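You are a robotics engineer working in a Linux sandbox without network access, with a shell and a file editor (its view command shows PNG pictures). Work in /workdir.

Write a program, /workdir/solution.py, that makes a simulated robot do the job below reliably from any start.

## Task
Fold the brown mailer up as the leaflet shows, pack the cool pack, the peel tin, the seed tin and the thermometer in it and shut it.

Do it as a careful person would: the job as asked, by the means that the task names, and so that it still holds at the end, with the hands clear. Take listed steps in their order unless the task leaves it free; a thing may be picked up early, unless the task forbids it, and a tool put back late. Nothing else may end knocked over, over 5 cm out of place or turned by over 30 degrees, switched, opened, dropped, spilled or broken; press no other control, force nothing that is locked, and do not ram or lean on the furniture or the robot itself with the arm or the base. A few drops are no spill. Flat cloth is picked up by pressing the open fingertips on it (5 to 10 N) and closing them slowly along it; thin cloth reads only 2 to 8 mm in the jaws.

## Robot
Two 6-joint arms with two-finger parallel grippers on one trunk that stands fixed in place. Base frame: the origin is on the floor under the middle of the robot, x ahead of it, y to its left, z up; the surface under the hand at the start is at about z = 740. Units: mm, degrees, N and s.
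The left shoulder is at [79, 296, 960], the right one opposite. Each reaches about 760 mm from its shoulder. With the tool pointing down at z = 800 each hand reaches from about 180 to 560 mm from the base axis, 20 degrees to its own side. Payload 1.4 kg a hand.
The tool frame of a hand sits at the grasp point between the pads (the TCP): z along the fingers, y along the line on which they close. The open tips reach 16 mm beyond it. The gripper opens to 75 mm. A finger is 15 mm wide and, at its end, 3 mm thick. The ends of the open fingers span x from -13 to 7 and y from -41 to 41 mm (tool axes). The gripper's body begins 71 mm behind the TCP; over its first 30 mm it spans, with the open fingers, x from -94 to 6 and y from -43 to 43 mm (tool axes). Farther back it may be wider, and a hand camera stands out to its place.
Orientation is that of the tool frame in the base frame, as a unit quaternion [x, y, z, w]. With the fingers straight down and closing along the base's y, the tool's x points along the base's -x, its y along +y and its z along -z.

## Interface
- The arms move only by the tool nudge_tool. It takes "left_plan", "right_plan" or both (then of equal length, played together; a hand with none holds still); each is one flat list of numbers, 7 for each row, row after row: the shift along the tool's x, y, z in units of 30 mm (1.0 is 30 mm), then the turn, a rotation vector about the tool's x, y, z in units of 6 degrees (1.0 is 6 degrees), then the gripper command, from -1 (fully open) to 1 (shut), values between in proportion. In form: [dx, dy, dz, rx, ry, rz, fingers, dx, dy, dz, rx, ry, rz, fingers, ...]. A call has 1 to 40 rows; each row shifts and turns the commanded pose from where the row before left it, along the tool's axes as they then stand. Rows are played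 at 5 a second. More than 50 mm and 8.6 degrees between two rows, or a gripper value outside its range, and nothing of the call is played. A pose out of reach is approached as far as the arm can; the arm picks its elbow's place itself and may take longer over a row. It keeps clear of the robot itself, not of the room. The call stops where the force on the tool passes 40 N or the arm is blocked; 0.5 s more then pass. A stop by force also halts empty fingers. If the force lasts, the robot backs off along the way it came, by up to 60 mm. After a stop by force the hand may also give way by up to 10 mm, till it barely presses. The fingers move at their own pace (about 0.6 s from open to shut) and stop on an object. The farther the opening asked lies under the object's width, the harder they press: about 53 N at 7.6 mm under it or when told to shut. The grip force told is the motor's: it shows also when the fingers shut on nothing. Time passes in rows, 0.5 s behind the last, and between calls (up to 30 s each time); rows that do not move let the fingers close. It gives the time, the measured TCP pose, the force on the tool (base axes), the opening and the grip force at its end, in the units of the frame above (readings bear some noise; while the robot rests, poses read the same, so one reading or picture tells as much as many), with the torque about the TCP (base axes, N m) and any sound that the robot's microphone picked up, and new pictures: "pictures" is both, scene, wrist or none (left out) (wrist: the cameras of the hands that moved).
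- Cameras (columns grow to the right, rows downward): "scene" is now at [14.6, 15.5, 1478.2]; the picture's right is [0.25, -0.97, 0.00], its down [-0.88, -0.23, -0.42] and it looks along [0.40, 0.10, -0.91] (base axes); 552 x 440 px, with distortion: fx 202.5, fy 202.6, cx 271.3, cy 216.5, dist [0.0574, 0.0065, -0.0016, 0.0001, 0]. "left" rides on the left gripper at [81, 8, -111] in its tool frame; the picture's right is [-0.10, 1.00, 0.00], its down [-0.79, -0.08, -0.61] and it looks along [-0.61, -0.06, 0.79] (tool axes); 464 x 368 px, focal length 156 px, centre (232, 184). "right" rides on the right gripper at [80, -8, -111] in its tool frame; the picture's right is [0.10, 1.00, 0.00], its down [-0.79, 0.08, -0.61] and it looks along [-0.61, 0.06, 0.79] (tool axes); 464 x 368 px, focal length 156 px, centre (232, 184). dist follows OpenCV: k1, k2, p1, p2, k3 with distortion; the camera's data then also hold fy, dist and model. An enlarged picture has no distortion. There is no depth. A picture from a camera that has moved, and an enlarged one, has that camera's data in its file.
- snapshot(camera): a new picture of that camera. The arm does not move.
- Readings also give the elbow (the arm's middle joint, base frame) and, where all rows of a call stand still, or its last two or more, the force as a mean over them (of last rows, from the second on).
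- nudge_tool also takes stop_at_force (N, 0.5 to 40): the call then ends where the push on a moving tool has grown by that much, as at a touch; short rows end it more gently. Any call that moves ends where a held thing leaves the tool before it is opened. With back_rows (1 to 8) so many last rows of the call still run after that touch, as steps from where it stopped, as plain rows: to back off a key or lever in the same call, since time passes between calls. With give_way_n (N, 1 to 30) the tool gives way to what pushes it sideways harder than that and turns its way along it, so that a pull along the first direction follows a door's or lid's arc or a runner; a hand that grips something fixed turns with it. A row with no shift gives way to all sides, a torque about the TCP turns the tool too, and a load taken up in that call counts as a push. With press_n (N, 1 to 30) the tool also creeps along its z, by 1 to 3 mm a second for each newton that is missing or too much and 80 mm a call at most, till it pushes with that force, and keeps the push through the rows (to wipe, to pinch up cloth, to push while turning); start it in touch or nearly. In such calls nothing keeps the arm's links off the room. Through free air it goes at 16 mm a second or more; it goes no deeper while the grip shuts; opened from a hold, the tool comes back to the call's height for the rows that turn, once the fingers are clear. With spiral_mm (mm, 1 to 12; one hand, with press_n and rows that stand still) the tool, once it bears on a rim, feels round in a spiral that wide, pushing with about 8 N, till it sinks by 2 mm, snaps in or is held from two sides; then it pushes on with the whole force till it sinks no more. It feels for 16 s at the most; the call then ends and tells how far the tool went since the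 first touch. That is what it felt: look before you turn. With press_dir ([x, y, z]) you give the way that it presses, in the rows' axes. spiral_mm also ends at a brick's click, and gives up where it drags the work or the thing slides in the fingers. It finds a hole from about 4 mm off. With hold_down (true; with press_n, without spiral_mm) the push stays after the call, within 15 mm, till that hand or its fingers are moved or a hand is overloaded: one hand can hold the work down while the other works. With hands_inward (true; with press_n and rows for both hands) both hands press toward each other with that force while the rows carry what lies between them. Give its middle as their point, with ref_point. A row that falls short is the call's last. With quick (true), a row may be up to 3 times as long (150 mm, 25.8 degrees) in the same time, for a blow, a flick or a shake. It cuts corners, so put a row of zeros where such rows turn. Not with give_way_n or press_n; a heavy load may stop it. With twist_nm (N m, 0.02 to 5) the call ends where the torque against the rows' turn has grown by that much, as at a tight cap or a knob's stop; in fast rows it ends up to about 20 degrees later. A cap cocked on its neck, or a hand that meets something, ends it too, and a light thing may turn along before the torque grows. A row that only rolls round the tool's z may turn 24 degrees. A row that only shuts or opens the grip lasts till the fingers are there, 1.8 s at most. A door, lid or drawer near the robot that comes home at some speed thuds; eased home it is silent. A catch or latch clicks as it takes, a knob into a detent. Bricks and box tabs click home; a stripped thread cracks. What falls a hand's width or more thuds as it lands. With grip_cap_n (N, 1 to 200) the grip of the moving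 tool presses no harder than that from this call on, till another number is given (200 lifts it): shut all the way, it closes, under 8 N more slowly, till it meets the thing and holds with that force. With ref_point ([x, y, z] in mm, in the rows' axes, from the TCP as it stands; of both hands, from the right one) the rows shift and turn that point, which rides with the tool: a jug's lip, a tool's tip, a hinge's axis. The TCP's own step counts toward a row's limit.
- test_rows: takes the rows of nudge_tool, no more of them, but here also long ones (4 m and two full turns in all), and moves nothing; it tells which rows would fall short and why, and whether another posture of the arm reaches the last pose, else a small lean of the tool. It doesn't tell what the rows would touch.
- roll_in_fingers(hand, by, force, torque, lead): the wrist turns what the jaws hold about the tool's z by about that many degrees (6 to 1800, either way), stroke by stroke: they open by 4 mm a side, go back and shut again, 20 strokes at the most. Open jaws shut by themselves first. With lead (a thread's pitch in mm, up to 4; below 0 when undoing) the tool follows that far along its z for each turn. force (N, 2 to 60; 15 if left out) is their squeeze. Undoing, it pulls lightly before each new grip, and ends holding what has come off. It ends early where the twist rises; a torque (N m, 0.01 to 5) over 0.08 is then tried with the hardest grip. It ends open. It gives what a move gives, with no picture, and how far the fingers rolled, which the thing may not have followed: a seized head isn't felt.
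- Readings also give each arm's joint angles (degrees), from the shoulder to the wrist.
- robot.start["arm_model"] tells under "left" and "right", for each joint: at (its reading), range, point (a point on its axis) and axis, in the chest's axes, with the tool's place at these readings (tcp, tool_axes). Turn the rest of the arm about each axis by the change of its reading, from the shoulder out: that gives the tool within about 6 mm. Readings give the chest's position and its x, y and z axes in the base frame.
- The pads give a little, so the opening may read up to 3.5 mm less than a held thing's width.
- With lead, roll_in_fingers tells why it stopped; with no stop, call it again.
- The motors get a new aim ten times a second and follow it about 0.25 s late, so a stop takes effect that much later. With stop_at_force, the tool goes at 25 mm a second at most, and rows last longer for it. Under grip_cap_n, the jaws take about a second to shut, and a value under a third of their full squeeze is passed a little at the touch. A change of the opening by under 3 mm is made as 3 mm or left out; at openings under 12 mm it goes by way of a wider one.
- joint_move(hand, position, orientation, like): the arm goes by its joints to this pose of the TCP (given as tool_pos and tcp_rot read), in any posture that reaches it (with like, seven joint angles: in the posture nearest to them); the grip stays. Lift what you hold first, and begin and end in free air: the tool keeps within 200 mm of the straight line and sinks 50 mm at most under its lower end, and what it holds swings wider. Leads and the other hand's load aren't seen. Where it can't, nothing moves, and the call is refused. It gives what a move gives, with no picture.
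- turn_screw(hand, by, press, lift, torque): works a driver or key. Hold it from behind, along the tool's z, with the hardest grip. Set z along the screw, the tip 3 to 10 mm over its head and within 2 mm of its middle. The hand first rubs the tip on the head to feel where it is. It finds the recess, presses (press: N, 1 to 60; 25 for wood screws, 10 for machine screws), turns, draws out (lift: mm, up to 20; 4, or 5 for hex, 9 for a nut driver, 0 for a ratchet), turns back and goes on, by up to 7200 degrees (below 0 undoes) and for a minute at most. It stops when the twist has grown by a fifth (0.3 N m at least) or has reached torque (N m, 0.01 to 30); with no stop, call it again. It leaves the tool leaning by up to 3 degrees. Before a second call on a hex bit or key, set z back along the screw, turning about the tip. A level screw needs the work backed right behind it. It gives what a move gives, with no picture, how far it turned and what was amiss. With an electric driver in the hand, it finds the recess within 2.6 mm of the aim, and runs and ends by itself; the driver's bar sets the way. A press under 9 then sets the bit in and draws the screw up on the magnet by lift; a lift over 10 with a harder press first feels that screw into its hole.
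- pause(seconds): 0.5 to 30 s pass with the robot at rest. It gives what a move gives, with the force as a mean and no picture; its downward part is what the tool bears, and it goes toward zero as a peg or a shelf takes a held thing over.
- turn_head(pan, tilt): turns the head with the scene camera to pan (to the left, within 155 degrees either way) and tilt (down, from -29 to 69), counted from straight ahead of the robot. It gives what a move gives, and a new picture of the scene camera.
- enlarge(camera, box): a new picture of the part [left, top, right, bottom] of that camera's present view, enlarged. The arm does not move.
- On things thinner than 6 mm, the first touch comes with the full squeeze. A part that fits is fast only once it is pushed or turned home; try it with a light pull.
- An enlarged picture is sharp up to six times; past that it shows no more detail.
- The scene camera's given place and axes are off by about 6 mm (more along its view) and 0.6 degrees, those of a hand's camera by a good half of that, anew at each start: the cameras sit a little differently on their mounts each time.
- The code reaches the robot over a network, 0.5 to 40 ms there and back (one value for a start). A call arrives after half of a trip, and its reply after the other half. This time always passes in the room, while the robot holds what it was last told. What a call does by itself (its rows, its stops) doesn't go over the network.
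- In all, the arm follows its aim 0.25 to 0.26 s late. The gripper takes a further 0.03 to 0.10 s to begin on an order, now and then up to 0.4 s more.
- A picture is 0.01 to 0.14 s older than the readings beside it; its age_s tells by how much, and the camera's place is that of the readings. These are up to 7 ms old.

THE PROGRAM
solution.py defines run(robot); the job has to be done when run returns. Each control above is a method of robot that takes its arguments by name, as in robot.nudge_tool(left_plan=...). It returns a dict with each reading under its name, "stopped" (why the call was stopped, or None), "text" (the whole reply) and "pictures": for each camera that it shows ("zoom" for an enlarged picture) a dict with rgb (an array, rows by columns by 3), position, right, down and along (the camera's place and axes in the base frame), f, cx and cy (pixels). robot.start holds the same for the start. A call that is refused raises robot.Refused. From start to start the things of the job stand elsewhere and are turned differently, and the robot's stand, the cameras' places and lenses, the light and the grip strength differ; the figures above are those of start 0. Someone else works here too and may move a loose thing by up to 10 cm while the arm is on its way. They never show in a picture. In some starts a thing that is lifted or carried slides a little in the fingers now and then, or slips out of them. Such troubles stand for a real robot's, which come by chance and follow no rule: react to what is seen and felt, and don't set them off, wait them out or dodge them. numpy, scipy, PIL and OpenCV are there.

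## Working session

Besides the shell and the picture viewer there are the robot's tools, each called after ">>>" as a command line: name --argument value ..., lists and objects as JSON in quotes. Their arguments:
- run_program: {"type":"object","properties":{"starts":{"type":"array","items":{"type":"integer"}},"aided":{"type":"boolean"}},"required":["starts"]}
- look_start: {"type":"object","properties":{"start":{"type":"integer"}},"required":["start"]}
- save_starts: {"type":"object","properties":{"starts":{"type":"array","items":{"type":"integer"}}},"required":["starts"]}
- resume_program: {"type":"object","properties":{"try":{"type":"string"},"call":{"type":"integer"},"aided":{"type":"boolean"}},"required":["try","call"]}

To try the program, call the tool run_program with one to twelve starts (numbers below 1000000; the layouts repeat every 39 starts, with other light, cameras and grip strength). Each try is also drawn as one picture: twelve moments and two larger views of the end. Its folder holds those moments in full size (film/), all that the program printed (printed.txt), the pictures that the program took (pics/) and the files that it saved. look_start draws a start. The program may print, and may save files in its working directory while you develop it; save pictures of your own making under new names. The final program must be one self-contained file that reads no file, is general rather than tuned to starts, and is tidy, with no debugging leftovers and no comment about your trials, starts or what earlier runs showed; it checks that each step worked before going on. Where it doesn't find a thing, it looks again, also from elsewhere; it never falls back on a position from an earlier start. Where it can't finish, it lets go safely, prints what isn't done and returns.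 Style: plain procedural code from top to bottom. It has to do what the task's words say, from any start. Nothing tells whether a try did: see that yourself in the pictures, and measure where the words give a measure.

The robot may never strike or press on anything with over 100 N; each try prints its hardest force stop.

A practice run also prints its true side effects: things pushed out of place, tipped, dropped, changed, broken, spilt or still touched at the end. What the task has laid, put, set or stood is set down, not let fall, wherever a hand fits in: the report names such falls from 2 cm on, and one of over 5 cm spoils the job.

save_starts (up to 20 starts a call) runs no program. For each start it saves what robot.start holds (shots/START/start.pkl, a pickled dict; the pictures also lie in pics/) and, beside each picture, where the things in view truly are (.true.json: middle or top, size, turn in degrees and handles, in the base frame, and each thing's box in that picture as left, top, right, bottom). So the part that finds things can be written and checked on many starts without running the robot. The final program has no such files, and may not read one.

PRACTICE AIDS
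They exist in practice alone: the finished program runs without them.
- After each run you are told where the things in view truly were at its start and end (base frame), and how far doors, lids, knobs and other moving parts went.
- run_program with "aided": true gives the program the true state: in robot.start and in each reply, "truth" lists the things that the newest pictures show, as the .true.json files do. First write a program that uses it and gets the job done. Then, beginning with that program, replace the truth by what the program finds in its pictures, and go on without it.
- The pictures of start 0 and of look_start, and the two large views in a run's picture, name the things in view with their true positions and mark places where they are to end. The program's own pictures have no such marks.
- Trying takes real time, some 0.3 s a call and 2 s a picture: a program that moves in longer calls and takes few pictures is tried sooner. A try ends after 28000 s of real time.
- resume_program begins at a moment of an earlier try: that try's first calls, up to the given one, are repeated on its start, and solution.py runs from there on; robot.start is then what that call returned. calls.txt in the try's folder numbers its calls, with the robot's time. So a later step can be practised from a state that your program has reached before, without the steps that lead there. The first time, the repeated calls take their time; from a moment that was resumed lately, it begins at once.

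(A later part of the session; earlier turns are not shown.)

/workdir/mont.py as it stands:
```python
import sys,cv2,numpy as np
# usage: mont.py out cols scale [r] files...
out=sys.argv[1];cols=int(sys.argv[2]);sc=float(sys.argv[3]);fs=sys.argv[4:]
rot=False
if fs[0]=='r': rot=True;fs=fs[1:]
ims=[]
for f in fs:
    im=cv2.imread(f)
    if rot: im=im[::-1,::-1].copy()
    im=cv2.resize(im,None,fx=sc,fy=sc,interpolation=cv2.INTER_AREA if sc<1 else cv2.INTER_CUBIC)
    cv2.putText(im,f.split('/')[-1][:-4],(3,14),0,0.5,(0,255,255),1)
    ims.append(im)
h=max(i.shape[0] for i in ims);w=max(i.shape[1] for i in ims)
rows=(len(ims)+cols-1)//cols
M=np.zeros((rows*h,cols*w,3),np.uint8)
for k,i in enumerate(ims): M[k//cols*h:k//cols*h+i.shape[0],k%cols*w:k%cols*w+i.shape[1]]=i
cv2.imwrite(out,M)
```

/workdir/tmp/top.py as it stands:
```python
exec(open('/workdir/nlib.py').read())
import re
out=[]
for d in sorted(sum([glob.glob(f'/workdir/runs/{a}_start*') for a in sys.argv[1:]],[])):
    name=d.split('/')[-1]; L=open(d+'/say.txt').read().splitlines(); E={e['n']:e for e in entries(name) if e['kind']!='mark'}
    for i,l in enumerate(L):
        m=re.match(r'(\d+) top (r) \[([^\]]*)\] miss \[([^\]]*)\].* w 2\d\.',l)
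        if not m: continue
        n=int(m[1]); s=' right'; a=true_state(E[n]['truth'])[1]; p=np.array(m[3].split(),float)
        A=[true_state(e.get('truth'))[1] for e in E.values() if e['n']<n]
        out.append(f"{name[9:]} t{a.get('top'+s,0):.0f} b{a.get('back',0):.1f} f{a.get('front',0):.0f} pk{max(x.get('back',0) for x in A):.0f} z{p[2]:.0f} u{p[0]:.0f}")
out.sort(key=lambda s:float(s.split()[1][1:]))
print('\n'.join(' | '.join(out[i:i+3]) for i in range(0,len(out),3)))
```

```bash
cd /workdir; ls runs/133_start263; ls runs/133_start263/pics | grep png | head -100; cat runs/133_start263/printed.txt
```

```text
calls.txt
film
film.png
pics
printed.txt
solution.py
000_left.png
000_right.png
000_scene.png
004_scene.png
005_zoom.png
006_zoom.png
009_left.png
011_left.png
012_zoom.png
015_left.png
016_zoom.png
018_left.png
023_right.png
026_right.png
027_zoom.png
029_right.png
030_zoom.png
033_right.png
036_zoom.png
037_zoom.png
042_zoom.png
047_zoom.png
048_zoom.png
052_zoom.png
053_zoom.png
058_zoom.png
059_zoom.png
063_zoom.png
064_zoom.png
069_zoom.png
070_zoom.png
071_zoom.png
074_right.png
076_right.png
083_right.png
091_zoom.png
092_zoom.png
097_zoom.png
098_zoom.png
099_zoom.png
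102_left.png
104_left.png
110_left.png
118_zoom.png
119_zoom.png
124_zoom.png
125_zoom.png
126_zoom.png
128_left.png
130_left.png
136_left.png
144_zoom.png
145_zoom.png
159_zoom.png
168_zoom.png
178_zoom.png
187_zoom.png
196_zoom.png
205_zoom.png
207_left.png
208_zoom.png
210_left.png
211_zoom.png
214_left.png
215_zoom.png
217_left.png
218_zoom.png
222_right.png
223_zoom.png
225_right.png
226_zoom.png
229_right.png
230_zoom.png
232_right.png
233_zoom.png
236_zoom.png
240_zoom.png
242_left.png
243_zoom.png
246_left.png
247_zoom.png
249_left.png
250_zoom.png
252_left.png
253_zoom.png
257_right.png
258_zoom.png
260_right.png
261_zoom.png
264_right.png
265_zoom.png
267_right.png
268_zoom.png
271_zoom.png
275_zoom.png
277_left.png
278_zoom.png
280_left.png
281_zoom.png
284_left.png
Gave up at finding out where the hands are. Not done: laying it out, the front and back walls, the right ears, the left ears, the right side wall, the left side wall, packing, shutting the mailer
```

View /workdir/runs/133_start263/film.png

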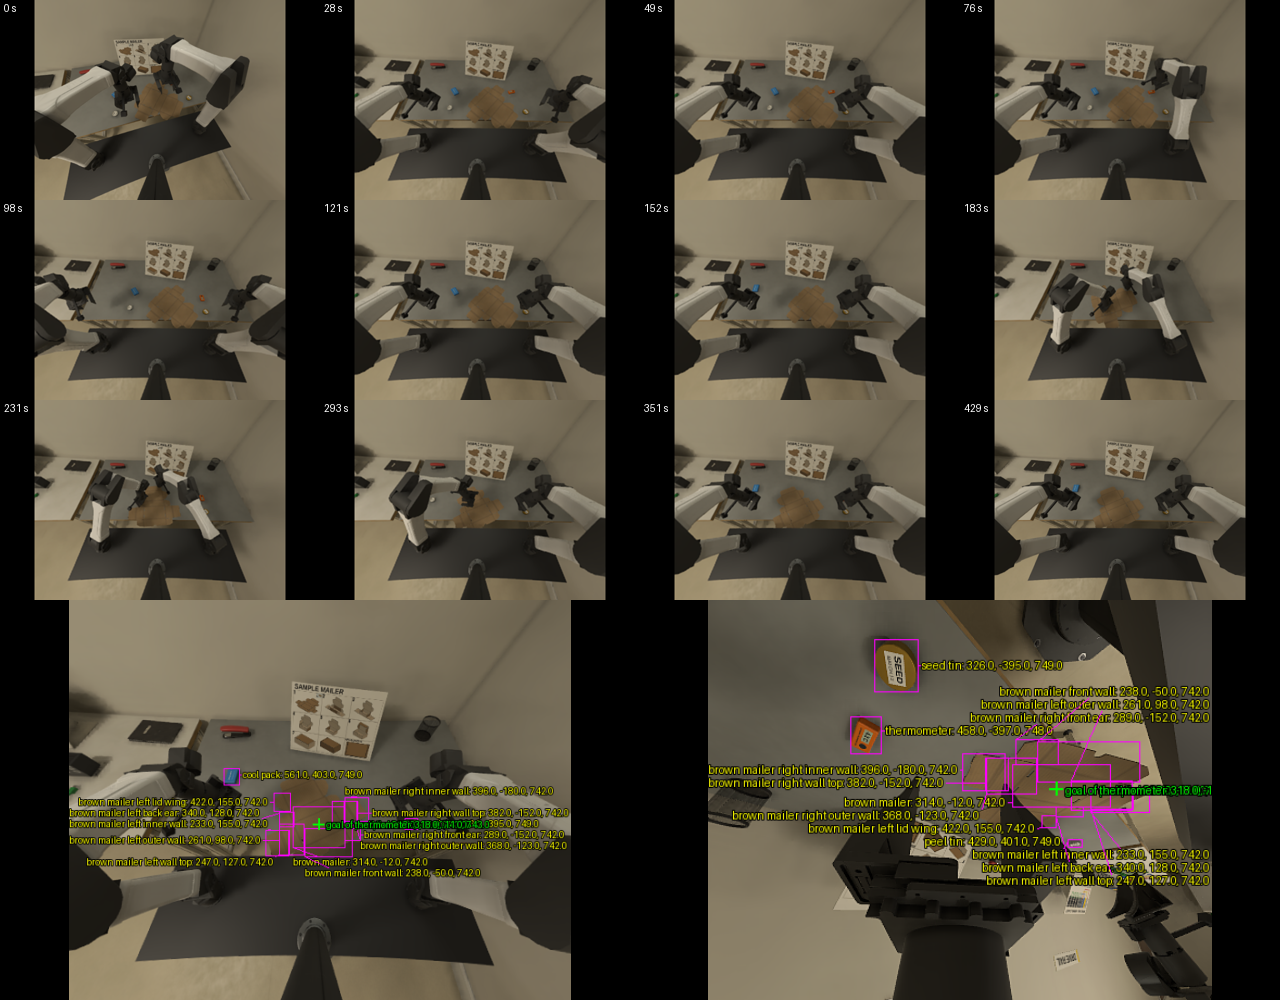

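```bash
cd /workdir; P=runs/133_start263/pics; python3 mont.py tmp/m.png 4 0.6 $P/005_zoom.png $P/006_zoom.png $P/144_zoom.png $P/145_zoom.png $P/159_zoom.png $P/168_zoom.png $P/178_zoom.png $P/187_zoom.png $P/196_zoom.png $P/205_zoom.png $P/236_zoom.png $P/240_zoom.png; sed -n 140,245p runs/133_start263/calls.txt | cut -c1-150
```

```text
140 184.1 s nudge_tool
141 186.5 s nudge_tool
142 187.2 s joint_move
143 188.0 s joint_move
144 188.1 s enlarge
145 192.7 s nudge_tool
146 194.5 s nudge_tool
147 198.2 s nudge_tool
148 199.5 s nudge_tool
149 201.7 s nudge_tool
150 202.5 s joint_move
151 203.4 s joint_move
152 203.4 s enlarge
153 207.5 s nudge_tool
154 209.3 s nudge_tool
155 213.9 s nudge_tool
156 215.4 s nudge_tool
157 217.7 s nudge_tool
158 218.4 s joint_move
159 219.3 s joint_move
160 219.3 s enlarge
161 224.8 s nudge_tool
162 226.6 s nudge_tool
163 230.7 s nudge_tool
164 232.1 s nudge_tool
165 235.0 s nudge_tool
166 235.8 s joint_move
167 236.5 s joint_move
168 236.5 s enlarge
169 239.8 s nudge_tool
170 241.6 s nudge_tool
171 245.2 s nudge_tool
172 246.6 s nudge_tool
173 248.1 s nudge_tool
174 248.9 s joint_move
175 249.7 s joint_move
176 249.7 s enlarge
177 253.7 s nudge_tool
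178 253.7 s snapshot
179 253.8 s enlarge
180 257.6 s nudge_tool
181 257.6 s snapshot
182 257.7 s enlarge
183 261.7 s nudge_tool
184 261.7 s snapshot
185 261.8 s enlarge
186 263.5 s nudge_tool
187 263.5 s snapshot
188 263.6 s enlarge
189 265.6 s nudge_tool
190 266.3 s joint_move
191 268.8 s nudge_tool
192 268.8 s snapshot
193 268.9 s enlarge
194 272.7 s nudge_tool
195 272.7 s snapshot
196 272.8 s enlarge
197 276.8 s nudge_tool
198 276.8 s snapshot
199 276.8 s enlarge
200 278.6 s nudge_tool
201 278.6 s snapshot
202 278.6 s enlarge
203 280.6 s nudge_tool
204 281.3 s joint_move
205 281.4 s enlarge
206 283.2 s nudge_tool
207 283.9 s joint_move
208 284.6 s joint_move
209 284.6 s enlarge
210 288.6 s nudge_tool
211 288.6 s snapshot
212 288.7 s enlarge
213 292.5 s nudge_tool
214 292.5 s snapshot
215 292.6 s enlarge
216 296.6 s nudge_tool
217 296.6 s snapshot
218 296.7 s enlarge
219 298.4 s nudge_tool
220 298.4 s snapshot
221 298.5 s enlarge
222 300.5 s nudge_tool
223 301.2 s joint_move
224 303.8 s nudge_tool
225 303.8 s snapshot
226 303.9 s enlarge
227 307.7 s nudge_tool
228 307.7 s snapshot
229 307.7 s enlarge
230 311.7 s nudge_tool
231 311.7 s snapshot
232 311.8 s enlarge
233 313.6 s nudge_tool
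234 313.6 s snapshot
235 313.6 s enlarge
236 315.8 s nudge_tool
237 316.5 s joint_move
238 316.5 s enlarge
239 318.4 s nudge_tool
240 319.1 s joint_move
241 319.8 s joint_move
242 319.8 s enlarge
243 323.6 s nudge_tool
244 323.7 s snapshot
245 323.7 s enlarge
```

View /workdir/tmp/m.png

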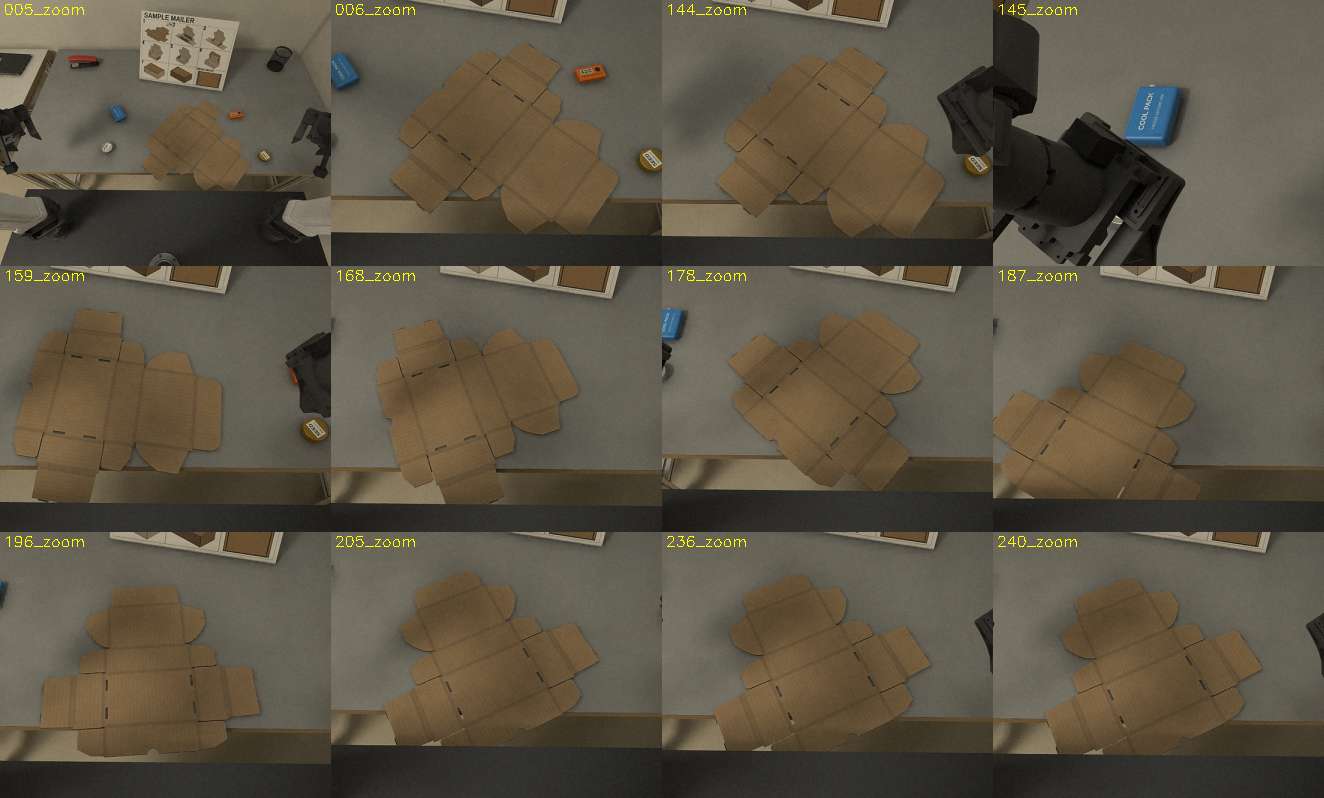

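```bash
cd /workdir; wc src/*.py; cat src/d_sight.py src/e_calibrate.py
```

```text
   78   254  1846 src/a_base.py
  107   631  4175 src/b_mailer.py
  294  1916 13031 src/c_arm.py
  234  1465 10606 src/d_sight.py
  104   903  6238 src/e_calibrate.py
  245  1834 12895 src/f_things.py
  208  1479 10092 src/g_blank.py
  121   943  6074 src/h_sides.py
  161  1024  7442 src/i_lid.py
  153   789  6851 src/z_run.py
 1705 11238 79250 total
# ---------------------------------------------------------------- pictures

def camera(p):
    return pose(Rotation.from_matrix(np.transpose([p['right'], p['down'], p['along']])).as_matrix(), p['position'])


def project(p, X):
    """The pixels of points in a picture."""
    d = xf(inv(p['pose']), X)
    return d[..., :2] / np.maximum(d[..., 2:], 1) * p['f'] + [p['cx'] - .5, p['cy'] - .5]


def on_table(p):
    """The point of the table's plane that each pixel shows."""
    rows, cols = np.indices(p['rgb'].shape[:2]) + .5
    d = np.dstack([(cols - p['cx']) / p['f'], (rows - p['cy']) / p['f'], np.ones_like(cols)]) @ p['pose'][:3, :3].T
    return p['pose'][:3, 3] + d * (TABLE - p['pose'][2, 3]) / np.minimum(d[..., 2:], -.01)


def zoom(centre, radius):
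    """The head camera's picture of what lies within that radius of a point."""
    head = G['head']
    size = head['size']
    half = size * np.clip(head['f'] * radius / xf(inv(head['pose']), centre)[2] / size[0], 1 / 12, .49)
    middle = np.clip(project(head, centre), half, size - half)
    p = call('enlarge', camera='scene', box=[*(middle - half), *(middle + half)])['pictures']['zoom']
    return dict(p, pose=camera(p) @ G['eye'])


def overview():
    return zoom([430, 0, TABLE], 740)


def hand_view(hand):
    p = call('snapshot', camera=hand)['pictures'][hand]
    return dict(p, pose=where(hand) @ mount(hand, G[hand]['errors']))


def blur(image, px):
    return cv2.GaussianBlur(np.float32(image), (0, 0), px)


def sample(image, q):
    return map_coordinates(image, [q[..., 1], q[..., 0]], order=1)


def grid(*ranges):
    return np.stack(np.meshgrid(*ranges, indexing='ij'), -1).reshape(-1, len(ranges))


def tints(p):
    """Brightness, red against blue and green against both, as logarithms."""
    r, g, b = np.log(blur(p['rgb'], .7) + 4).transpose(2, 0, 1)
    return np.dstack([(r + g + b) / 3, r - b, g - (r + b) / 2])


def arms_in(p):
    """The pixels in which an arm or the robot's stand may be."""
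    mask = np.uint8(on_table(p)[..., 0] < 200)
    for hand in SIDE:
        T, P, _ = forward(hand, inverse(hand, reading(hand))[0])
        fingers, rod = xf(T, [[0, -25, -10], [0, 25, -10]]), xf(T, [[0, 0, -118], [85, 0, -114]])
        for a, b, r in (P[2], P[3], 55), (P[3], P[4], 60), (P[5], xf(T, [-44, 0, -70]), 64), (*fingers, 30), (*rod, 22):
            for c in np.linspace(a, b, 8):
                cv2.circle(mask, project(p, c).astype(int), int(r * p['f'] / max(xf(inv(p['pose']), c)[2], 60)), 1, -1)
    return mask > 0


def against_table(p):
    """The tints, counted from those of the bare table in the same picture."""
    t = tints(p)
    bare = (on_table(p)[..., 0] > G['edge'] + 6) & (abs(t[..., :2] - G['grey'][:2]) < [.7, .15]).all(2)
    return t - (np.median(t[bare], 0) if bare.sum() > 500 else G['grey'])


def survey_table(p):
    """Finds the table's colour and its near edge."""
    t, X, arms = tints(p), on_table(p), arms_in(p)
    middle = t[(abs(X[..., 0] - 480) < 110) & (abs(X[..., 1]) < 520) & ~arms]
    G['grey'] = np.median(middle[abs(middle[:, 1] - np.percentile(middle[:, 1], 25)) < .1], 0)
    bare = (abs(t[..., :2] - G['grey'][:2]) < [.5, .13]).all(2)
    xs = np.arange(440, 203, -4)
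    q = project(p, grid(xs, np.arange(-520, 521, 5), [TABLE]))
    share = np.divide(*(sample(np.float32(mask), q).reshape(len(xs), -1).sum(1) for mask in (bare & ~arms, ~arms)))
    G['edge'] = next((x for x, s in zip(xs, share) if s < .3), xs[-1])


def placed(points, places):
    """A set of points at each of many places (x, y, yaw) on the table."""
    (u, v, z), x, y, c, s = points.T, places[:, :1], places[:, 1:2], cs(places[:, 2:]), sn(places[:, 2:])
    return np.dstack([x + c * u - s * v, y + s * u + c * v, TABLE + z + 0 * x])


def gathered(p, image, points, places):
    """For each place, the mean of an image at the points."""
    return sample(image, project(p, placed(points, places))).mean(1)


def edge_strength(J, q, d):
    """How plain an edge is at the pixels q that runs in the directions d."""
    xx, xy, yy = (sample(j, q) for j in J)
    tx, ty = np.moveaxis(d, -1, 0) / (norm(d, axis=-1) + 1e-6)
    across, along = xx * ty * ty - 2 * xy * tx * ty + yy * tx * tx, xx * tx * tx + 2 * xy * tx * ty + yy * ty * ty
    return np.sqrt(np.maximum(across - .3 * along, 0))


def edge_tensor(t):
    gx, gy = (cv2.Sobel(t[..., :2], -1, *d, scale=1 / 8) for d in ((1, 0), (0, 1)))
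    return [blur((a * b).sum(2), 1.2) for a, b in ((gx, gx), (gx, gy), (gy, gy))]


# ---------------------------------------------------------------- finding the mailer and the angles of its creases

LOOPS = [np.array([(u, v, CARD / 2) for u, v in panel[3]]) for panel in PANELS.values()]
EDGE_AT = np.c_[EDGE, np.full(len(EDGE), CARD / 2), np.ones(len(EDGE))]
EDGE_ALONG = np.c_[-EDGE_OUT[:, 1], EDGE_OUT[:, 0], np.zeros((len(EDGE), 2))]


def card_points(folds, step=18):
    """Points spread over the card as it is folded."""
    P = grid(np.arange(-207, 208, step), np.arange(-108, 271, step), [CARD / 2])
    return np.concatenate([xf(F, P[panel_at(P[:, :2]) == i + 1]) for i, F in enumerate(frames(folds).values())])


def evidence(p, scenery=False):
    """What speaks for card at each pixel, the edges there, and whether the pixel is free of the arms."""
    t = against_table(p)
    brown = np.clip((t[..., 1] - .22) / .1, -1, 1)
    arms = cv2.morphologyEx(np.uint8((brown < -.3) & arms_in(p)), cv2.MORPH_OPEN, np.ones((5, 5)))
    known = 1 - blur(cv2.dilate(arms, np.ones((7, 7))), 1)
    telling = (brown < 0) | (on_table(p)[..., 0] > G['edge'] + 6) & np.logical_not(scenery)
    return brown * known * telling, edge_tensor(t), known


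def note_scenery(p):
    """Notes what is brown in the head camera's view besides the flat blank, such as the leaflet's drawings."""
    blank = np.zeros(p['rgb'].shape[:2], np.uint8)
    for loop in LOOPS:
        cv2.fillPoly(blank, [np.int32(project(p, xf(G['B'], loop)))], 1)
    G['scenery'] = dict(p, rgb=None, brown=blur((evidence(p)[0] > -.5) & (blur(blank, 4) < .02), 1))


def scenery_in(p):
    """The pixels of a head camera's picture that are brown even with no card there."""
    if 'scenery' not in G:
        return False
    return sample(G['scenery']['brown'], project(G['scenery'], on_table(dict(p, pose=camera(p))))) > .2


def agreement(p, seen, B, folds):
    """How well the outline and the visible edges of the mailer, so placed and folded, match a picture."""
    brown, J, known = seen
    F = B @ np.array(list(frames(folds).values()))
    mask = np.zeros(brown.shape, np.uint8)
    for T, loop in zip(F, LOOPS):
        cv2.fillPoly(mask, [np.int32(project(p, xf(T, loop)) * 16)], 1, shift=4)
    X, D = (np.einsum('nij,nj->ni', F[EDGE_PANEL], A) for A in (EDGE_AT, EDGE_ALONG))
    eye, S = (inv(F) @ p['pose'][:, 3])[:, None, :3], X @ inv(F)[:, :3].transpose(0, 2, 1)
    t = (CARD / 2 - eye[..., 2]) / (S[..., 2] - eye[..., 2])
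    met = panel_at(eye[..., :2] + t[..., None] * (S - eye)[..., :2]) == np.arange(1, len(F) + 1)[:, None]
    q = project(p, X[:, :3])
    d = project(p, (X + D)[:, :3]) - q
    weight = ~(met & (t < .995)).any(0) * sample(known, q) * np.where(EDGE_GAP > 1, 4, 1.2) * norm(d, axis=1)
    drawn = np.zeros(brown.shape, np.float32)
    np.add.at(drawn, tuple(np.clip(q[:, ::-1] + .5, 0, np.array(brown.shape) - 1).astype(int).T), weight)
    weight /= np.maximum(5 * sample(blur(drawn, 2), q), 1)  # an edge of the picture counts once, however many lie on it
    return weight @ (np.tanh(edge_strength(J, q, d) / .09) - .4) + .15 * cv2.mean(brown, mask)[0] * cv2.countNonZero(mask)


def fit_mailer(p, seen, B, folds, free):
    """The place and folds that match best; free gives the creases that may have changed, each with its range."""
    names = list(free)
    start = np.r_[place_of(B), [folds.get(name, 0) for name in names]]
    low, high = np.array([(-1e4, 1e4)] * 3 + list(free.values())).T
    ways = list(np.diag([1, 1, .5] + [1] * len(names)))
    ways += [ways[3 + names.index(PANELS[name][0])] - ways[3 + i] for i, name in enumerate(names)
             if PANELS[name][0] in names and PANELS[name][2] == PANELS[PANELS[name][0]][2]]
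    if 'back' in names:  # the floor shifts under walls whose tops stay
        ways.append(np.r_[B[:2, 1], 0, [{'front': -1.2, 'back': .8, 'lid': -.6}.get(name, 0) for name in names]] / 3)

    def state(x):
        return flat(*x[:3]), {**folds, **dict(zip(names, x[3:]))}

    def scan(x, way, steps):
        return max(np.unique(np.clip(x + np.outer(steps, way), low, high), axis=0),
                   key=lambda x: agreement(p, seen, *state(x)) - 3 * np.log(1 + ((x - start)[3:] / 10) ** 2).sum())

    x = start
    for step in 4, 2, 1.5, .7, .3:
        for _ in range(12):
            before = x
            for way in ways[:3]:
                x = scan(x, way, step * np.arange(-2, 3))
            if (x == before).all():
                break
        for way in ways[3:] if step < 4 else []:
            x = scan(x, way, np.arange(-99, 100, 3) if step > 1 else step * np.arange(-4, 5))
    return state(x)


def search_mailer(p, turns):
    """Looks for the mailer all over the table, turned by up to so many degrees from how it lay."""
    places = grid(np.arange(220, 640, 16), np.arange(-320, 360, 16), place_of(G['B'])[2] + np.arange(-turns, turns + 1, 9))
    brown, points = blur(evidence(p)[0], 2), card_points(G['folds'])
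    scores = np.concatenate([gathered(p, brown, points, part) for part in np.array_split(places, 30)])
    mailer_is_at(flat(*places[scores.argmax()]))


def mailer_view():
    X = xf(G['B'], card_points(G['folds']))
    middle = (X.min(0) + X.max(0)) / 2
    return zoom(middle, 1.25 * norm(X - middle, axis=1).max() + 40)


def look(free=None):
    """Measures where the mailer is and how the free creases stand."""
    dbg(G.update(free=free))
    for turns in 27, 180, 180, 0:
        p = mailer_view()
        seen = evidence(p, scenery_in(p))
        B, folds = fit_mailer(p, seen, G['B'], G['folds'], free or {})
        points, place = card_points(folds), place_of(B)[None]
        cover = gathered(p, seen[0], points, place)[0] / (gathered(p, abs(seen[0]), points, place)[0] + .02)
        dbg(cover < .85 and say('COVER %.2f' % cover))
        if cover > .7:
            moved_by = gap(B, G['B'])
            mailer_is_at(B)
            G['folds'] = folds
            dbg(report('look', free))
            return moved_by
        if turns:
            go_home(out=460)
            search_mailer(overview(), turns)
    raise Unfinished('the mailer is not to be found')
# ---------------------------------------------------------------- calibrating the arms and cameras on the flat blank

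FINGER_ENDS = np.array([[6, -39, 15.5], [6, 39, 15.5]])
ARM_SPREAD = np.array([1, 1, 1, 2, 2, 2, 3, 3, 3, .35, .35, .35, 1e-3, .04, .1, .3, .4, .5, 4, 4, 1])
EYE_SPREAD = np.array([6, 6, 10, .01, .01, .01])
# postures for the left hand's views: offset from the blank, height, turn of the hand, its lean, and where to
FIRST_VIEWS = [(0, 90, 850, -10, 10, -40), (20, 0, 820, -70, 25, -70), (-30, 30, 820, 30, 20, -20), (30, -10, 850, -30, 35, -50)]
SECOND_VIEWS = [(0, 130, 825, 0, 55, -90), (0, 70, 830, -110, 25, -100), (0, -20, 820, 0, 8, 0), (-10, 60, 820, 0, 35, -60)]


def fit_outline(p, B):
    """The camera's pose in the flat blank's frame, the weights of that pose, and the share of the outline matched."""
    rgb, C, free = p['rgb'].astype(float), inv(B) @ p['pose'], EDGE_GAP > 8
    warm, bright = blur(rgb[..., 0] - np.exp(G['grey'][1]) * rgb[..., 2], .6), rgb.sum(2)
    X = np.c_[EDGE[free], np.full(free.sum(), CARD)]

    def pixels(points, change=np.zeros(6)):
        return project(dict(p, pose=C @ twist(change)), points)

    for reach in 24, 16, 10, 6, 4, 3, 3:
        q = pixels(X)
        n = (pixels(X + EDGE_ALONG[free, :3] / 2) - q) @ [[0, 1], [-1, 0]]
        n /= norm(n, axis=1)[:, None] + 1e-9
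        offsets = np.arange(-reach - 3, reach + 3.1, .5)
        Q = q[:, None] + n[:, None] * offsets[:, None]
        c, light = (map_coordinates(image, [Q[..., 1], Q[..., 0]], order=1, mode='nearest') for image in (warm, bright))
        step = (c[:, 4:-8] - c[:, 8:-4]) * (light[:, 12:] > .45 * light[:, :-12])
        best = step[:, 1:-1].argmax(1) + 1
        a, b, c = (step[np.arange(len(q)), best + k] for k in (-1, 0, 1))
        off = offsets[6:-6][best] + .5 * np.clip(.5 * (a - c) / np.minimum(a - 2 * b + c, -1e-6), -1, 1)
        shown = (xf(inv(C), X)[:, 2] > 20) & ((q > 3) & (q < np.array(rgb.shape[1::-1]) - 4)).all(1)
        found = shown & (b > .25 * np.percentile(b, 80))
        J = np.transpose([((pixels(X, d) - q) * n).sum(1) / d.sum() for d in np.diag([.1] * 3 + [1e-3] * 3)])
        x = np.zeros(6)
        for k in range(1, 9):
            w = found / (1 + ((off - J @ x) / max(.35, reach / 3 / k)) ** 2) ** 2
            H = J.T @ (J * w[:, None]) + np.diag([1e-3] * 3 + [20] * 3) * reach
            x = np.linalg.solve(H, J.T @ (w * off))
        C = C @ twist(x)
    weights = inv(np.linalg.cholesky(.6 * inv(H) + np.diag([.5] * 3 + [np.radians(.08)] * 3) ** 2))
    return C, weights, (found & (abs(off - J @ x) < 1)).sum() / max(shown.sum(), 100)


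def finger_end(p, guess):
    """The pixel of a dark fingertip near where it is expected, or None."""
    scale = p['f'] / 156.5
    left, top = np.round(guess - 11 * scale).astype(int).clip(0)
    part = blur(p['rgb'].mean(2), .8)[top:int(guess[1] + 11 * scale), left:int(guess[0] + 11 * scale)]
    dark, light = np.percentile(part, 4), np.median(part[:len(part) // 4])
    labels = cv2.connectedComponents(np.uint8(part < (dark + light) / 2))[1]
    rows, cols = np.nonzero(labels == max(labels[-1], key=lambda k: k and (labels == k).sum()))
    if light > dark + 15 and rows.min() > 0:
        return np.array([left + cols[rows < rows.min() + 2 * scale].mean(), top + rows.min() - .5])


def hand_views(hand, postures):
    """The hand camera's poses over the blank in several postures, and where the fingertips are in its picture."""
    s, views, close = SIDE[hand], [], []
    x, y = np.clip(xf(G['B'], MIDDLE)[:2], (350, -130), (440, 130))
    for dx, dy, z, turn, lean, toward in postures:
        R = rot([sn(s * toward), -cs(s * toward), 0], lean) @ aim(0, s * turn)
        travel({hand: goal(R, [x + dx, y + s * dy, z], (0, 0, 0), w=75)}, settle=1)
        C, weights, share = fit_outline(hand_view(hand), G['B'])
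        dbg(share < .5 and say('view', hand, '%.2f' % share))
        if share > .4:
            q = inverse(hand, reading(hand))[0]
            views.append((hand, (q, weight_torques(hand, q)), C, weights))
        if z < 840:
            close.append(call('enlarge', camera=hand, box=[168, 113, 296, 214.5])['pictures']['zoom'])
    go_home(hand)
    p = dict(close[0], rgb=np.max([c['rgb'] for c in close], 0), pose=MOUNT[hand])
    ends = [(hand, dict(p, rgb=None), X, finger_end(p, project(p, X))) for X in FINGER_ENDS]
    return views, [end for end in ends if end[3] is not None]


def calibrate(postures):
    """Adds a round of views of the blank, and finds the errors of the arms and the head camera from all rounds."""
    (views, ends), (more_views, more_ends) = hand_views('left', postures), hand_views('right', postures)
    if look()[0] > 5 or min(len(views), len(more_views)) < 2:
        raise Stopped('the blank did not lie still')
    p = mailer_view()
    G['rounds'].append((place_of(G['B']), views + more_views + [('head', camera(p), *fit_outline(p, G['B'])[:2])]))
    G['ends'] += ends + more_ends

    def unpack(x):
        blanks = [flat(*place + 20 * change) for (place, _), change in zip(G['rounds'], x[48:].reshape(-1, 3))]
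        return {'left': x[:21] * ARM_SPREAD, 'right': x[21:42] * ARM_SPREAD}, twist(x[42:48] * EYE_SPREAD), blanks

    def misfit(x):
        (errors, eye, blanks), rest = unpack(x), [x]
        for B, (_, seen) in zip(blanks, G['rounds']):
            for by, read, C, weights in seen:
                T = read @ eye if by == 'head' else true_pose(by, errors[by], *read) @ mount(by, errors[by])
                E = inv(B @ C) @ T
                rest.append(weights @ np.r_[E[:3, 3], rotvec(E[:3, :3])])
        for hand, close, X, pixel in G['ends']:
            rest.append((project(dict(close, pose=mount(hand, errors[hand])), X) - pixel) * 450 / close['f'])
        return np.concatenate(rest)

    best = least_squares(misfit, np.zeros(48 + 3 * len(G['rounds'])), loss='soft_l1', f_scale=2.5, max_nfev=15)
    errors, G['eye'], (*_, G['B']) = unpack(best.x)
    for hand in SIDE:
        G[hand]['errors'] = errors[hand]
    dbg(say('calibrated', len(views + more_views), len(G['ends']), 'cost %.0f' % best.cost, 'eye', G['eye'][:3, 3], np.degrees(rotvec(G['eye'][:3, :3])), errors['left'][:6], errors['right'][:6]))
```

```bash
cd /workdir; cat src/z_run.py; sed -n 1,95p src/g_blank.py
```

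```text
# ---------------------------------------------------------------- the job

def until(what, done, act, free=None, tries=5):
    """Does a step and looks at what came of it, until it is done; a mailer that has strayed is first drawn back."""
    dbg(mark(what))
    for tried in range(tries + 1):
        try:
            if tried:
                look(free)
            if done():
                return
            if tried < tries:
                dbg(tried and say('AGAIN', what))
                if 'work place' in G and fold('lid') < 12 and not lies_at(G['work place'], 28, 7):
                    dbg(say('AGAIN: strayed', place_of(G['B'])))
                    draw_round(G['work place'])
                else:
                    act()
                go_home()
        except Stopped as why:
            dbg(say('FAILED', what, why))
            if not withdraw():
                raise Unfinished(f'{what}: {why}') from None
    raise Unfinished(what)


def begin():
    """Finds the table and the blank, and calibrates on it."""
    go_home(out=460)
    head = call('turn_head', pan=0, tilt=60)['pictures']['scene']
    G['head'] = dict(head, pose=camera(head), size=np.array(head['rgb'].shape[1::-1]))
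    p = overview()
    survey_table(p)
    search_mailer(p, 180)
    look()
    note_scenery(p)
    until('finding out where the hands are', lambda: G['rounds'], lambda: calibrate(FIRST_VIEWS))


def lay_out():
    """Moves the things out of the way and slides the blank crosswise before the robot."""
    s = 1 if abs(wrapped(place_of(G['B'])[2])) < 90 else -1
    target = flat(max(350, G['edge'] + 75), -60 * s, 90 - 90 * s)
    swept = np.concatenate([xf(on_the_way(G['B'], target, t), card_points({}, 27))[:, :2] for t in np.linspace(0, 1, 9)])
    until('finding the things', lambda: len(G['things']) == len(THINGS), lambda: [find(name) for name in THINGS])

    def aside(name):
        place = G['things'][name]
        near = norm([place[0] - 60, abs(place[1]) - 300]) < 560
        return near and abs(place[1]) > 345 and norm(swept - place[:2], axis=1).min() > 40 + THINGS[name][0] / 2

    for name in sorted(THINGS, key=lambda name: -abs(G['things'][name][1])):
        until(f'moving the {name} aside', lambda: find(name) or aside(name), lambda: park(name, swept), tries=5)
    until('sliding the blank into place', lambda: lies_at(target, 20, 7), lambda: slide(target), tries=10)
    until('finding out where the hands are', lambda: len(G['rounds']) > 1, lambda: calibrate(SECOND_VIEWS))


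def long_walls():
    lid_hand = 'left' if near_side()[0] < 0 else 'right'
    until('lifting the front wall', lambda: fold('front') > 13, lambda: pinch_up(OTHER[lid_hand], 'front', 35, 58),
          {'front': (0, 45)}, 6)
    until('lifting the tuck flap', lambda: fold('tuck') > 15, lambda: pinch_up(lid_hand, 'tuck', 0, 52.5),
          {'tuck': (0, 60)}, 6)
    until('folding the back wall up', lambda: fold('back') > 79, lambda: raise_back(lid_hand),
          {'back': (0, 100), 'lid': (-45, 45), 'tuck': (0, 60)})
    until('folding the front wall up', lambda: fold('front') > 83, lambda: raise_front(OTHER[lid_hand]),
          {'front': (10, 100), 'back': (65, 100), 'lid': (-45, 20)})
    target = flat(max(390, G['edge'] + 75), 0, -90)
    until('turning the mailer to face the robot', lambda: lies_at(target, 18, 6), lambda: draw_round(target),
          {'front': (65, 100), 'back': (65, 100), 'lid': (-45, 20), 'tuck': (0, 60),
           'front ear left': (-50, 0), 'front ear right': (-50, 0)})
    G['work place'] = target


def ears(s):
    names = {wall: wall + ' ear' + END[s] for wall in ('back', 'front')}

    def act():
        hold_floor(s)
        for wall, name in names.items():
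            if fold(name) < 72:
                fold_ear(s, wall)
        go_home(HAND[s])
        let_go(HAND[-s])

    until(f'folding the{END[s]} ears in', lambda: min(map(fold, names.values())) >= 72, act,
          {'front': (60, 100), 'back': (60, 100), 'lid': (-45, 20), **dict.fromkeys(names.values(), (-50, 110))})


def side(s):
    outer, top, inner = (name + END[s] for name in ('outer', 'top', 'inner'))
    until(f'lifting the{END[s]} inner wall', lambda: fold(inner) > 12, lambda: pinch_up(HAND[s], inner, 10, 55.4, 32, 20),
          {inner: (0, 45)}, 6)

    def act():
        hold_floor(s)
        for wall in 'back', 'front':
            if fold(wall) < 84:
                straighten(s, wall)
        sprung_open = fold(outer) >= 35
        if not sprung_open:
            crease_side(s)
        roll_side(s, 23 if sprung_open else 16)
        press_home(s)
        go_home(HAND[s])
        let_go(HAND[-s])

    until(f'folding the{END[s]} side wall', lambda: fold(outer) > 82 and fold(top) + fold(inner) > 165, act,
          {'front': (70, 100), 'back': (70, 100), 'lid': (-45, 20), outer: (0, 92), top: (0, 95), inner: (0, 105)})


def packing():
    for name, u, base in (('cool pack', -32, None), ('peel tin', 32, None),
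                          ('seed tin', 0, 'peel tin'), ('thermometer', 0, 'cool pack')):
        def packed():
            find(name)
            P = xf(inv(G['B']), placed(outline(name, 0, 0), G['things'][name][None, :3])[0])
            clear = abs(P[:, 0]).max() < 76 and -48 < P[:, 1].min() and P[:, 1].max() < 60  # of the wings and the tuck flap
            return clear and G['laid'] == name or name in G['packed']

        until(f'packing the {name}', packed, lambda: pack(name, u, base), tries=8)
        G['packed'].add(name)


def closing():
    for s in END:
        wing = 'wing' + END[s]
        until(f'folding the{END[s]} wing', lambda: fold(wing) > 82, lambda: fold_wing(s),
              {'lid': (-45, 40), 'tuck': (0, 60), wing: (0, 120)})
    until('shutting the lid', lambda: lid_from_side() > 85, shut_lid, {'lid': (-10, 91), 'tuck': (0, 100)}, 9)


STEPS = {'finding the mailer': begin, 'laying it out': lay_out, 'the front and back walls': long_walls,
         'the right ears': lambda: ears(1), 'the left ears': lambda: ears(-1),
         'the right side wall': lambda: side(1), 'the left side wall': lambda: side(-1),
         'packing': packing, 'shutting the mailer': closing}


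def run(robot):
    G.update(robot=robot, reply=robot.start, eye=np.eye(4), B=flat(400, 0, 0), folds={}, things={}, packed=set(),
             laid=None, grips=[], rounds=[], ends=[], dips={})
    dbg(log('start', robot.start))
    for hand in SIDE:
        G[hand] = dict(goal=goal(np.eye(3), UP, w=75), errors=np.zeros(21), trailing=np.zeros(6))
        take_stock(hand)
    for i, step in enumerate(STEPS.values()):
        try:
            step()
        except (Stopped, Unfinished) as why:
            withdraw()
            print(f'Gave up at {why}. Not done:', ', '.join(list(STEPS)[i:]))
            return
    print('The mailer is folded, packed and shut.')
# ---------------------------------------------------------------- sliding the flat blank

SPOTS = np.array([(s * u, v, CARD) for s in (1, -1) for u, v in
                  ((190, 33), (190, -33), (122, 0), (118, -85), (50, -90), (118, 85), (108, 180), (50, 170), (45, 250))])


def on_the_way(A, B, t):
    return between(A @ shift(MIDDLE), B @ shift(MIDDLE), t) @ shift(-MIDDLE)


def standing(hand, p):
    """Fingers about upright at a point of the table."""
    out = p[:2] - [60, 300 * SIDE[hand]]
    return aim(np.clip((norm(out) - 455) / 4.5, 0, 28), azimuth(out))


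def pressing_spots(B):
    """Two spots far apart on the blank that the hands can press, over the table, all the way to B.

    Neither may come so far toward the robot that it alone, should the other slip, would draw the blank off the table.
    """
    paths = np.array([xf(on_the_way(G['B'], B, t), SPOTS) for t in (0, .5, 1)])
    safe = xf(G['B'], MIDDLE)[0] + paths[2, :, 0] - paths[0, :, 0] > min(G['edge'] + 25, xf(G['B'], MIDDLE)[0])
    ease = {h: safe * [min(min(room(h, goal(standing(h, p), p)['T']), (p[0] - G['edge'] - 15) / 2) for p in path)
                       for path in paths.transpose(1, 0, 2)] for h in SIDE}
    pairs = []
    for i, k in grid(range(len(SPOTS)), range(len(SPOTS))):
        apart, across = norm(SPOTS[i] - SPOTS[k]), (paths[:, i, 1] - paths[:, k, 1]).min()
        least = min(ease['left'][i], ease['right'][k], (across - 120) / 8)
        if apart > 255 and least > 3:
            pairs.append((min(least, 10) + apart / 15 - norm((SPOTS[i] + SPOTS[k]) / 2 - MIDDLE) / 12, i, k))
    return pairs and dict(zip(SIDE, SPOTS[list(max(pairs)[1:])]))


def slide(target):
    """Draws the blank toward the target with two fingertips, as far as one stroke goes."""
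    A, turn = G['B'], wrapped(place_of(target)[2] - place_of(G['B'])[2])
    start, end = xf(A, MIDDLE), xf(target, MIDDLE)
    if abs(turn) > 30:
        end[0] = max(end[0], G['edge'] + 125)
    far = start[0] > end[0] + 50  # turned there, it might sweep what stands behind it
    for most, share in (15 if far else 58, 1), (15 if far else 40, 1), (25, 1), (12, 1), (12, .5), (0, .3):
        middle = start + share * 1.08 * (end - start)
        B = pose(rot(UP, np.clip(turn + np.clip(turn, -7, 7), -most, most)) @ A[:3, :3], middle) @ shift(-MIDDLE)
        spots = pressing_spots(B)
        if spots:
            break
    else:
        raise Unfinished('the blank is out of reach')
    dbg(say('slide', place_of(B), spots))

    def press(hand, t, z=0, force=0, pull=0):
        p, ahead = (xf(on_the_way(A, B, k), spots[hand]) for k in (t, t + .01))
        R = standing(hand, p)
        return goal(R, p + z * UP, lowest(R), pull * (ahead - p) / (norm(ahead - p) + .05) - force * UP)

    travel({h: press(h, 0, 35) for h in SIDE})
    drive({h: [press(h, 0, 7), press(h, 0), press(h, 0, 0, 14)] for h in SIDE}, 10)
    drive({h: [stay(h)] * 3 + [press(h, t, 0, 14, 9) for t in np.linspace(0, 1, 6)] for h in SIDE}, 15, press_n=14)
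    dbg(sh('slid', 'left'), sh('slid', 'right'))
    for h in SIDE:
        take_stock(h)
    drive({h: [drawn_back(stay(h), 0, up) for up in (8, 50)] for h in SIDE}, 15)
    G['B'] = on_the_way(A, B, .85)


def lies_at(target, mm, deg):
    return (gap(G['B'] @ shift(MIDDLE / 2), target @ shift(MIDDLE / 2)) < (mm, deg)).all()


# ---------------------------------------------------------------- the front and back walls

def near_side():
    """The axis of the mailer that points at the robot."""
    return np.round(G['B'][:3, :3].T @ [-1, 0, 0] / 1.4)


def pinch_up(hand, flap, along, length, tilt=40, lean=0):
    """One fingertip in the crease, the other at the flap's edge; the hand tilts and takes the flap up."""
    out = np.array([*PANELS[flap][2], 0])
    crease = np.r_[PANELS[flap][1], CARD] + along * near_side()
    dip, wide = G['dips'].get(flap, -3.7), length + 13

    def way(angle, force=0, z=0, w=0, share=0):
        e = cs(angle) * out + sn(angle) * UP
        R = axes(sn(angle) * out - cs(angle) * UP, near_side()) @ rot([0, -1, 0], lean)
        point = (min(lean, 6), np.sign(R[:, 1] @ e) * (share - .5) * length, 16)
        return at_mailer(R, crease + share * length * e + z * UP, point, -force * UP, w)

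    def level(force, z, w=wide):
        return way(dip, force, z - 1.4 - length / 2 * sn(dip), w, .5)

    travel({hand: level(0, 40)})
    drive({hand: [level(0, 8), level(0, 0), level(14, 0)]}, 8)
    rise = bear(hand, 21)
```

```bash
cd /workdir; cat nlib.py | head -60; cat tmp/r211.py; cat runs/133_start263/pics/205_zoom.json | head -40; cat build.py
```

```text
import glob
for f in sorted(glob.glob('/workdir/src/*.py')) + ['/workdir/dev/dev.py']: exec(compile(open(f).read(), f, 'exec'))
exec(open('/workdir/top.py').read().split("if __name__")[0])
DRY = True
class Replay:
    """Serves the logged replies in order."""
    def __init__(s, name):
        s.name = name; s.E = {e['n']: e for e in entries(name) if e['kind'] != 'mark'}; s.start = s.get(min(s.E)); s.n = min(s.E)
    def get(s, n):
        e = {k: v for k, v in s.E[n].items() if k not in ('G', 'kind', 'n', 'args')}
        if len(e.get('pictures', {})) == 1: e['pictures'] = {next(iter(e['pictures'])): picture(s.name, s.E[n])}
        return e
    def __getattr__(s, a):
        def f(**k):
            s.n += 1
            while s.E[s.n]['kind'] != a: s.n += 1
            return s.get(s.n)
        return f
def at(name, n, E=None):
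    """G as it was at a call, and that call's picture."""
    E = E or entries(name); L = [e for e in E if e['n'] <= n and e['kind'] != 'mark']
    G.update(L[-1]['G']); G['reply'] = [e for e in L if 'left_tool_pos' in e][-1]; TRUTH[:] = L[-1].get('truth') or []; LOG[0] = n + 1
    if not L[-1].get('pictures'): return
    p = picture(name, L[-1]); c = L[-1]['args']['camera']
    return dict(p, pose=camera(p) @ G['eye'] if c == 'scene' else where(c) @ mount(c, G[c]['errors']))
def draw(p, B, folds, im=None, col=(0, 255, 0)):
    im = p['rgb'][..., ::-1].copy() if im is None else im
    for T, loop in zip(frames(folds).values(), LOOPS): cv2.polylines(im, [np.int32(project(p, xf(B @ T, loop)) * 16)], True, col, 1, cv2.LINE_AA, 4)
    return im
def montage(ims, cols, scale=1, out='/workdir/tmp/m.png'):
    h, w = max(i.shape[0] for i in ims), max(i.shape[1] for i in ims); ims = [cv2.copyMakeBorder(i, 0, h - i.shape[0], 0, w - i.shape[1], 0) for i in ims]
    ims += [ims[0] * 0] * (-len(ims) % cols)
    cv2.imwrite(out, cv2.resize(np.vstack([np.hstack(ims[i:i + cols]) for i in range(0, len(ims), cols)]), None, fx=scale, fy=scale, interpolation=cv2.INTER_AREA))
exec(open('/workdir/nlib.py').read())
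import json
name='130_start211'; E=entries(name)
marks=[(e['n'],e.get('what') or e.get('args') or [v for k,v in e.items() if isinstance(v,str)]) for e in E if e['kind']=='mark']
n=[m[0] for m in marks if 'right wing' in str(m[1])][0]
at(name,2,E); G.update([e for e in E if e['kind']=='mark'][0]['G'])
j=json.load(open('runs/129_start211/pics/005_zoom.json')); j['rgb']=cv2.imread('runs/129_start211/pics/005_zoom.png')[...,::-1].copy()
note_scenery(dict(j,pose=camera(j))); sc=G['scenery']
at(name,n-1,E); G['scenery']=sc
def pic(k):
    j=json.load(open(f'runs/129_start211/pics/{k}_zoom.json')); j['rgb']=cv2.imread(f'runs/129_start211/pics/{k}_zoom.png')[...,::-1].copy()
    return dict(j,pose=camera(j)@G['eye'])
ims=[]
B,folds=flat(403,5,-90),dict(G['folds'])
for k,upd,free in ((498,{},{'lid':(-45,20),'tuck':(0,60)}),(519,{'lid':0,'wing right':92},{'lid':(-45,40),'tuck':(0,60),'wing right':(0,120)}),(540,{'lid':0,'wing left':92},{'lid':(-45,40),'tuck':(0,60),'wing left':(0,120)}),(551,{},{'lid':(-30,40),'tuck':(0,80)}),(563,{},{'lid':(-30,40),'tuck':(0,80)})):
    p=pic(k); folds.update(upd); seen=evidence(p,scenery_in(p))
    B,folds=fit_mailer(p,seen,B,folds,free)
    print(k,place_of(B).round(1),{n:round(float(folds[n]),1) for n in free}, round(agreement(p,seen,B,folds)), 'true',round(agreement(p,seen,B,{**folds,'lid':2.7,'tuck':22.7})))
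    ims.append(draw(p,B,folds))
    if k==540:
        for lid in range(-30,10,6): print(lid,[round(agreement(p,seen,B,{**folds,'lid':lid,'tuck':t})) for t in range(0,61,5)])
montage(ims,3)
{"position": [23.6, 0.1, 1484.6], "right": [0.0015, -1.0, 0.0], "down": [-0.8658, -0.0013, -0.5005], "along": [0.5005, 0.0008, -0.8658], "f": 659.5, "cx": 263.1, "cy": 149.0, "age_s": 0.12}import sys, glob, re
src = '\n\n'.join(open(f).read().strip('\n') + '\n' for f in sorted(glob.glob('/workdir/src/*.py')))
if sys.argv[1:] == ['final']:
    src = ''.join(l for l in src.splitlines(True) if not l.lstrip().startswith('dbg('))
    assert 'dbg' not in src
else:
    src += '\n' + open('/workdir/dev/dev.py').read() + ''.join('\n' + open(f).read() for f in sys.argv[1:])
open('/workdir/solution.py', 'w').write(src)
compile(src, 'solution.py', 'exec')
```

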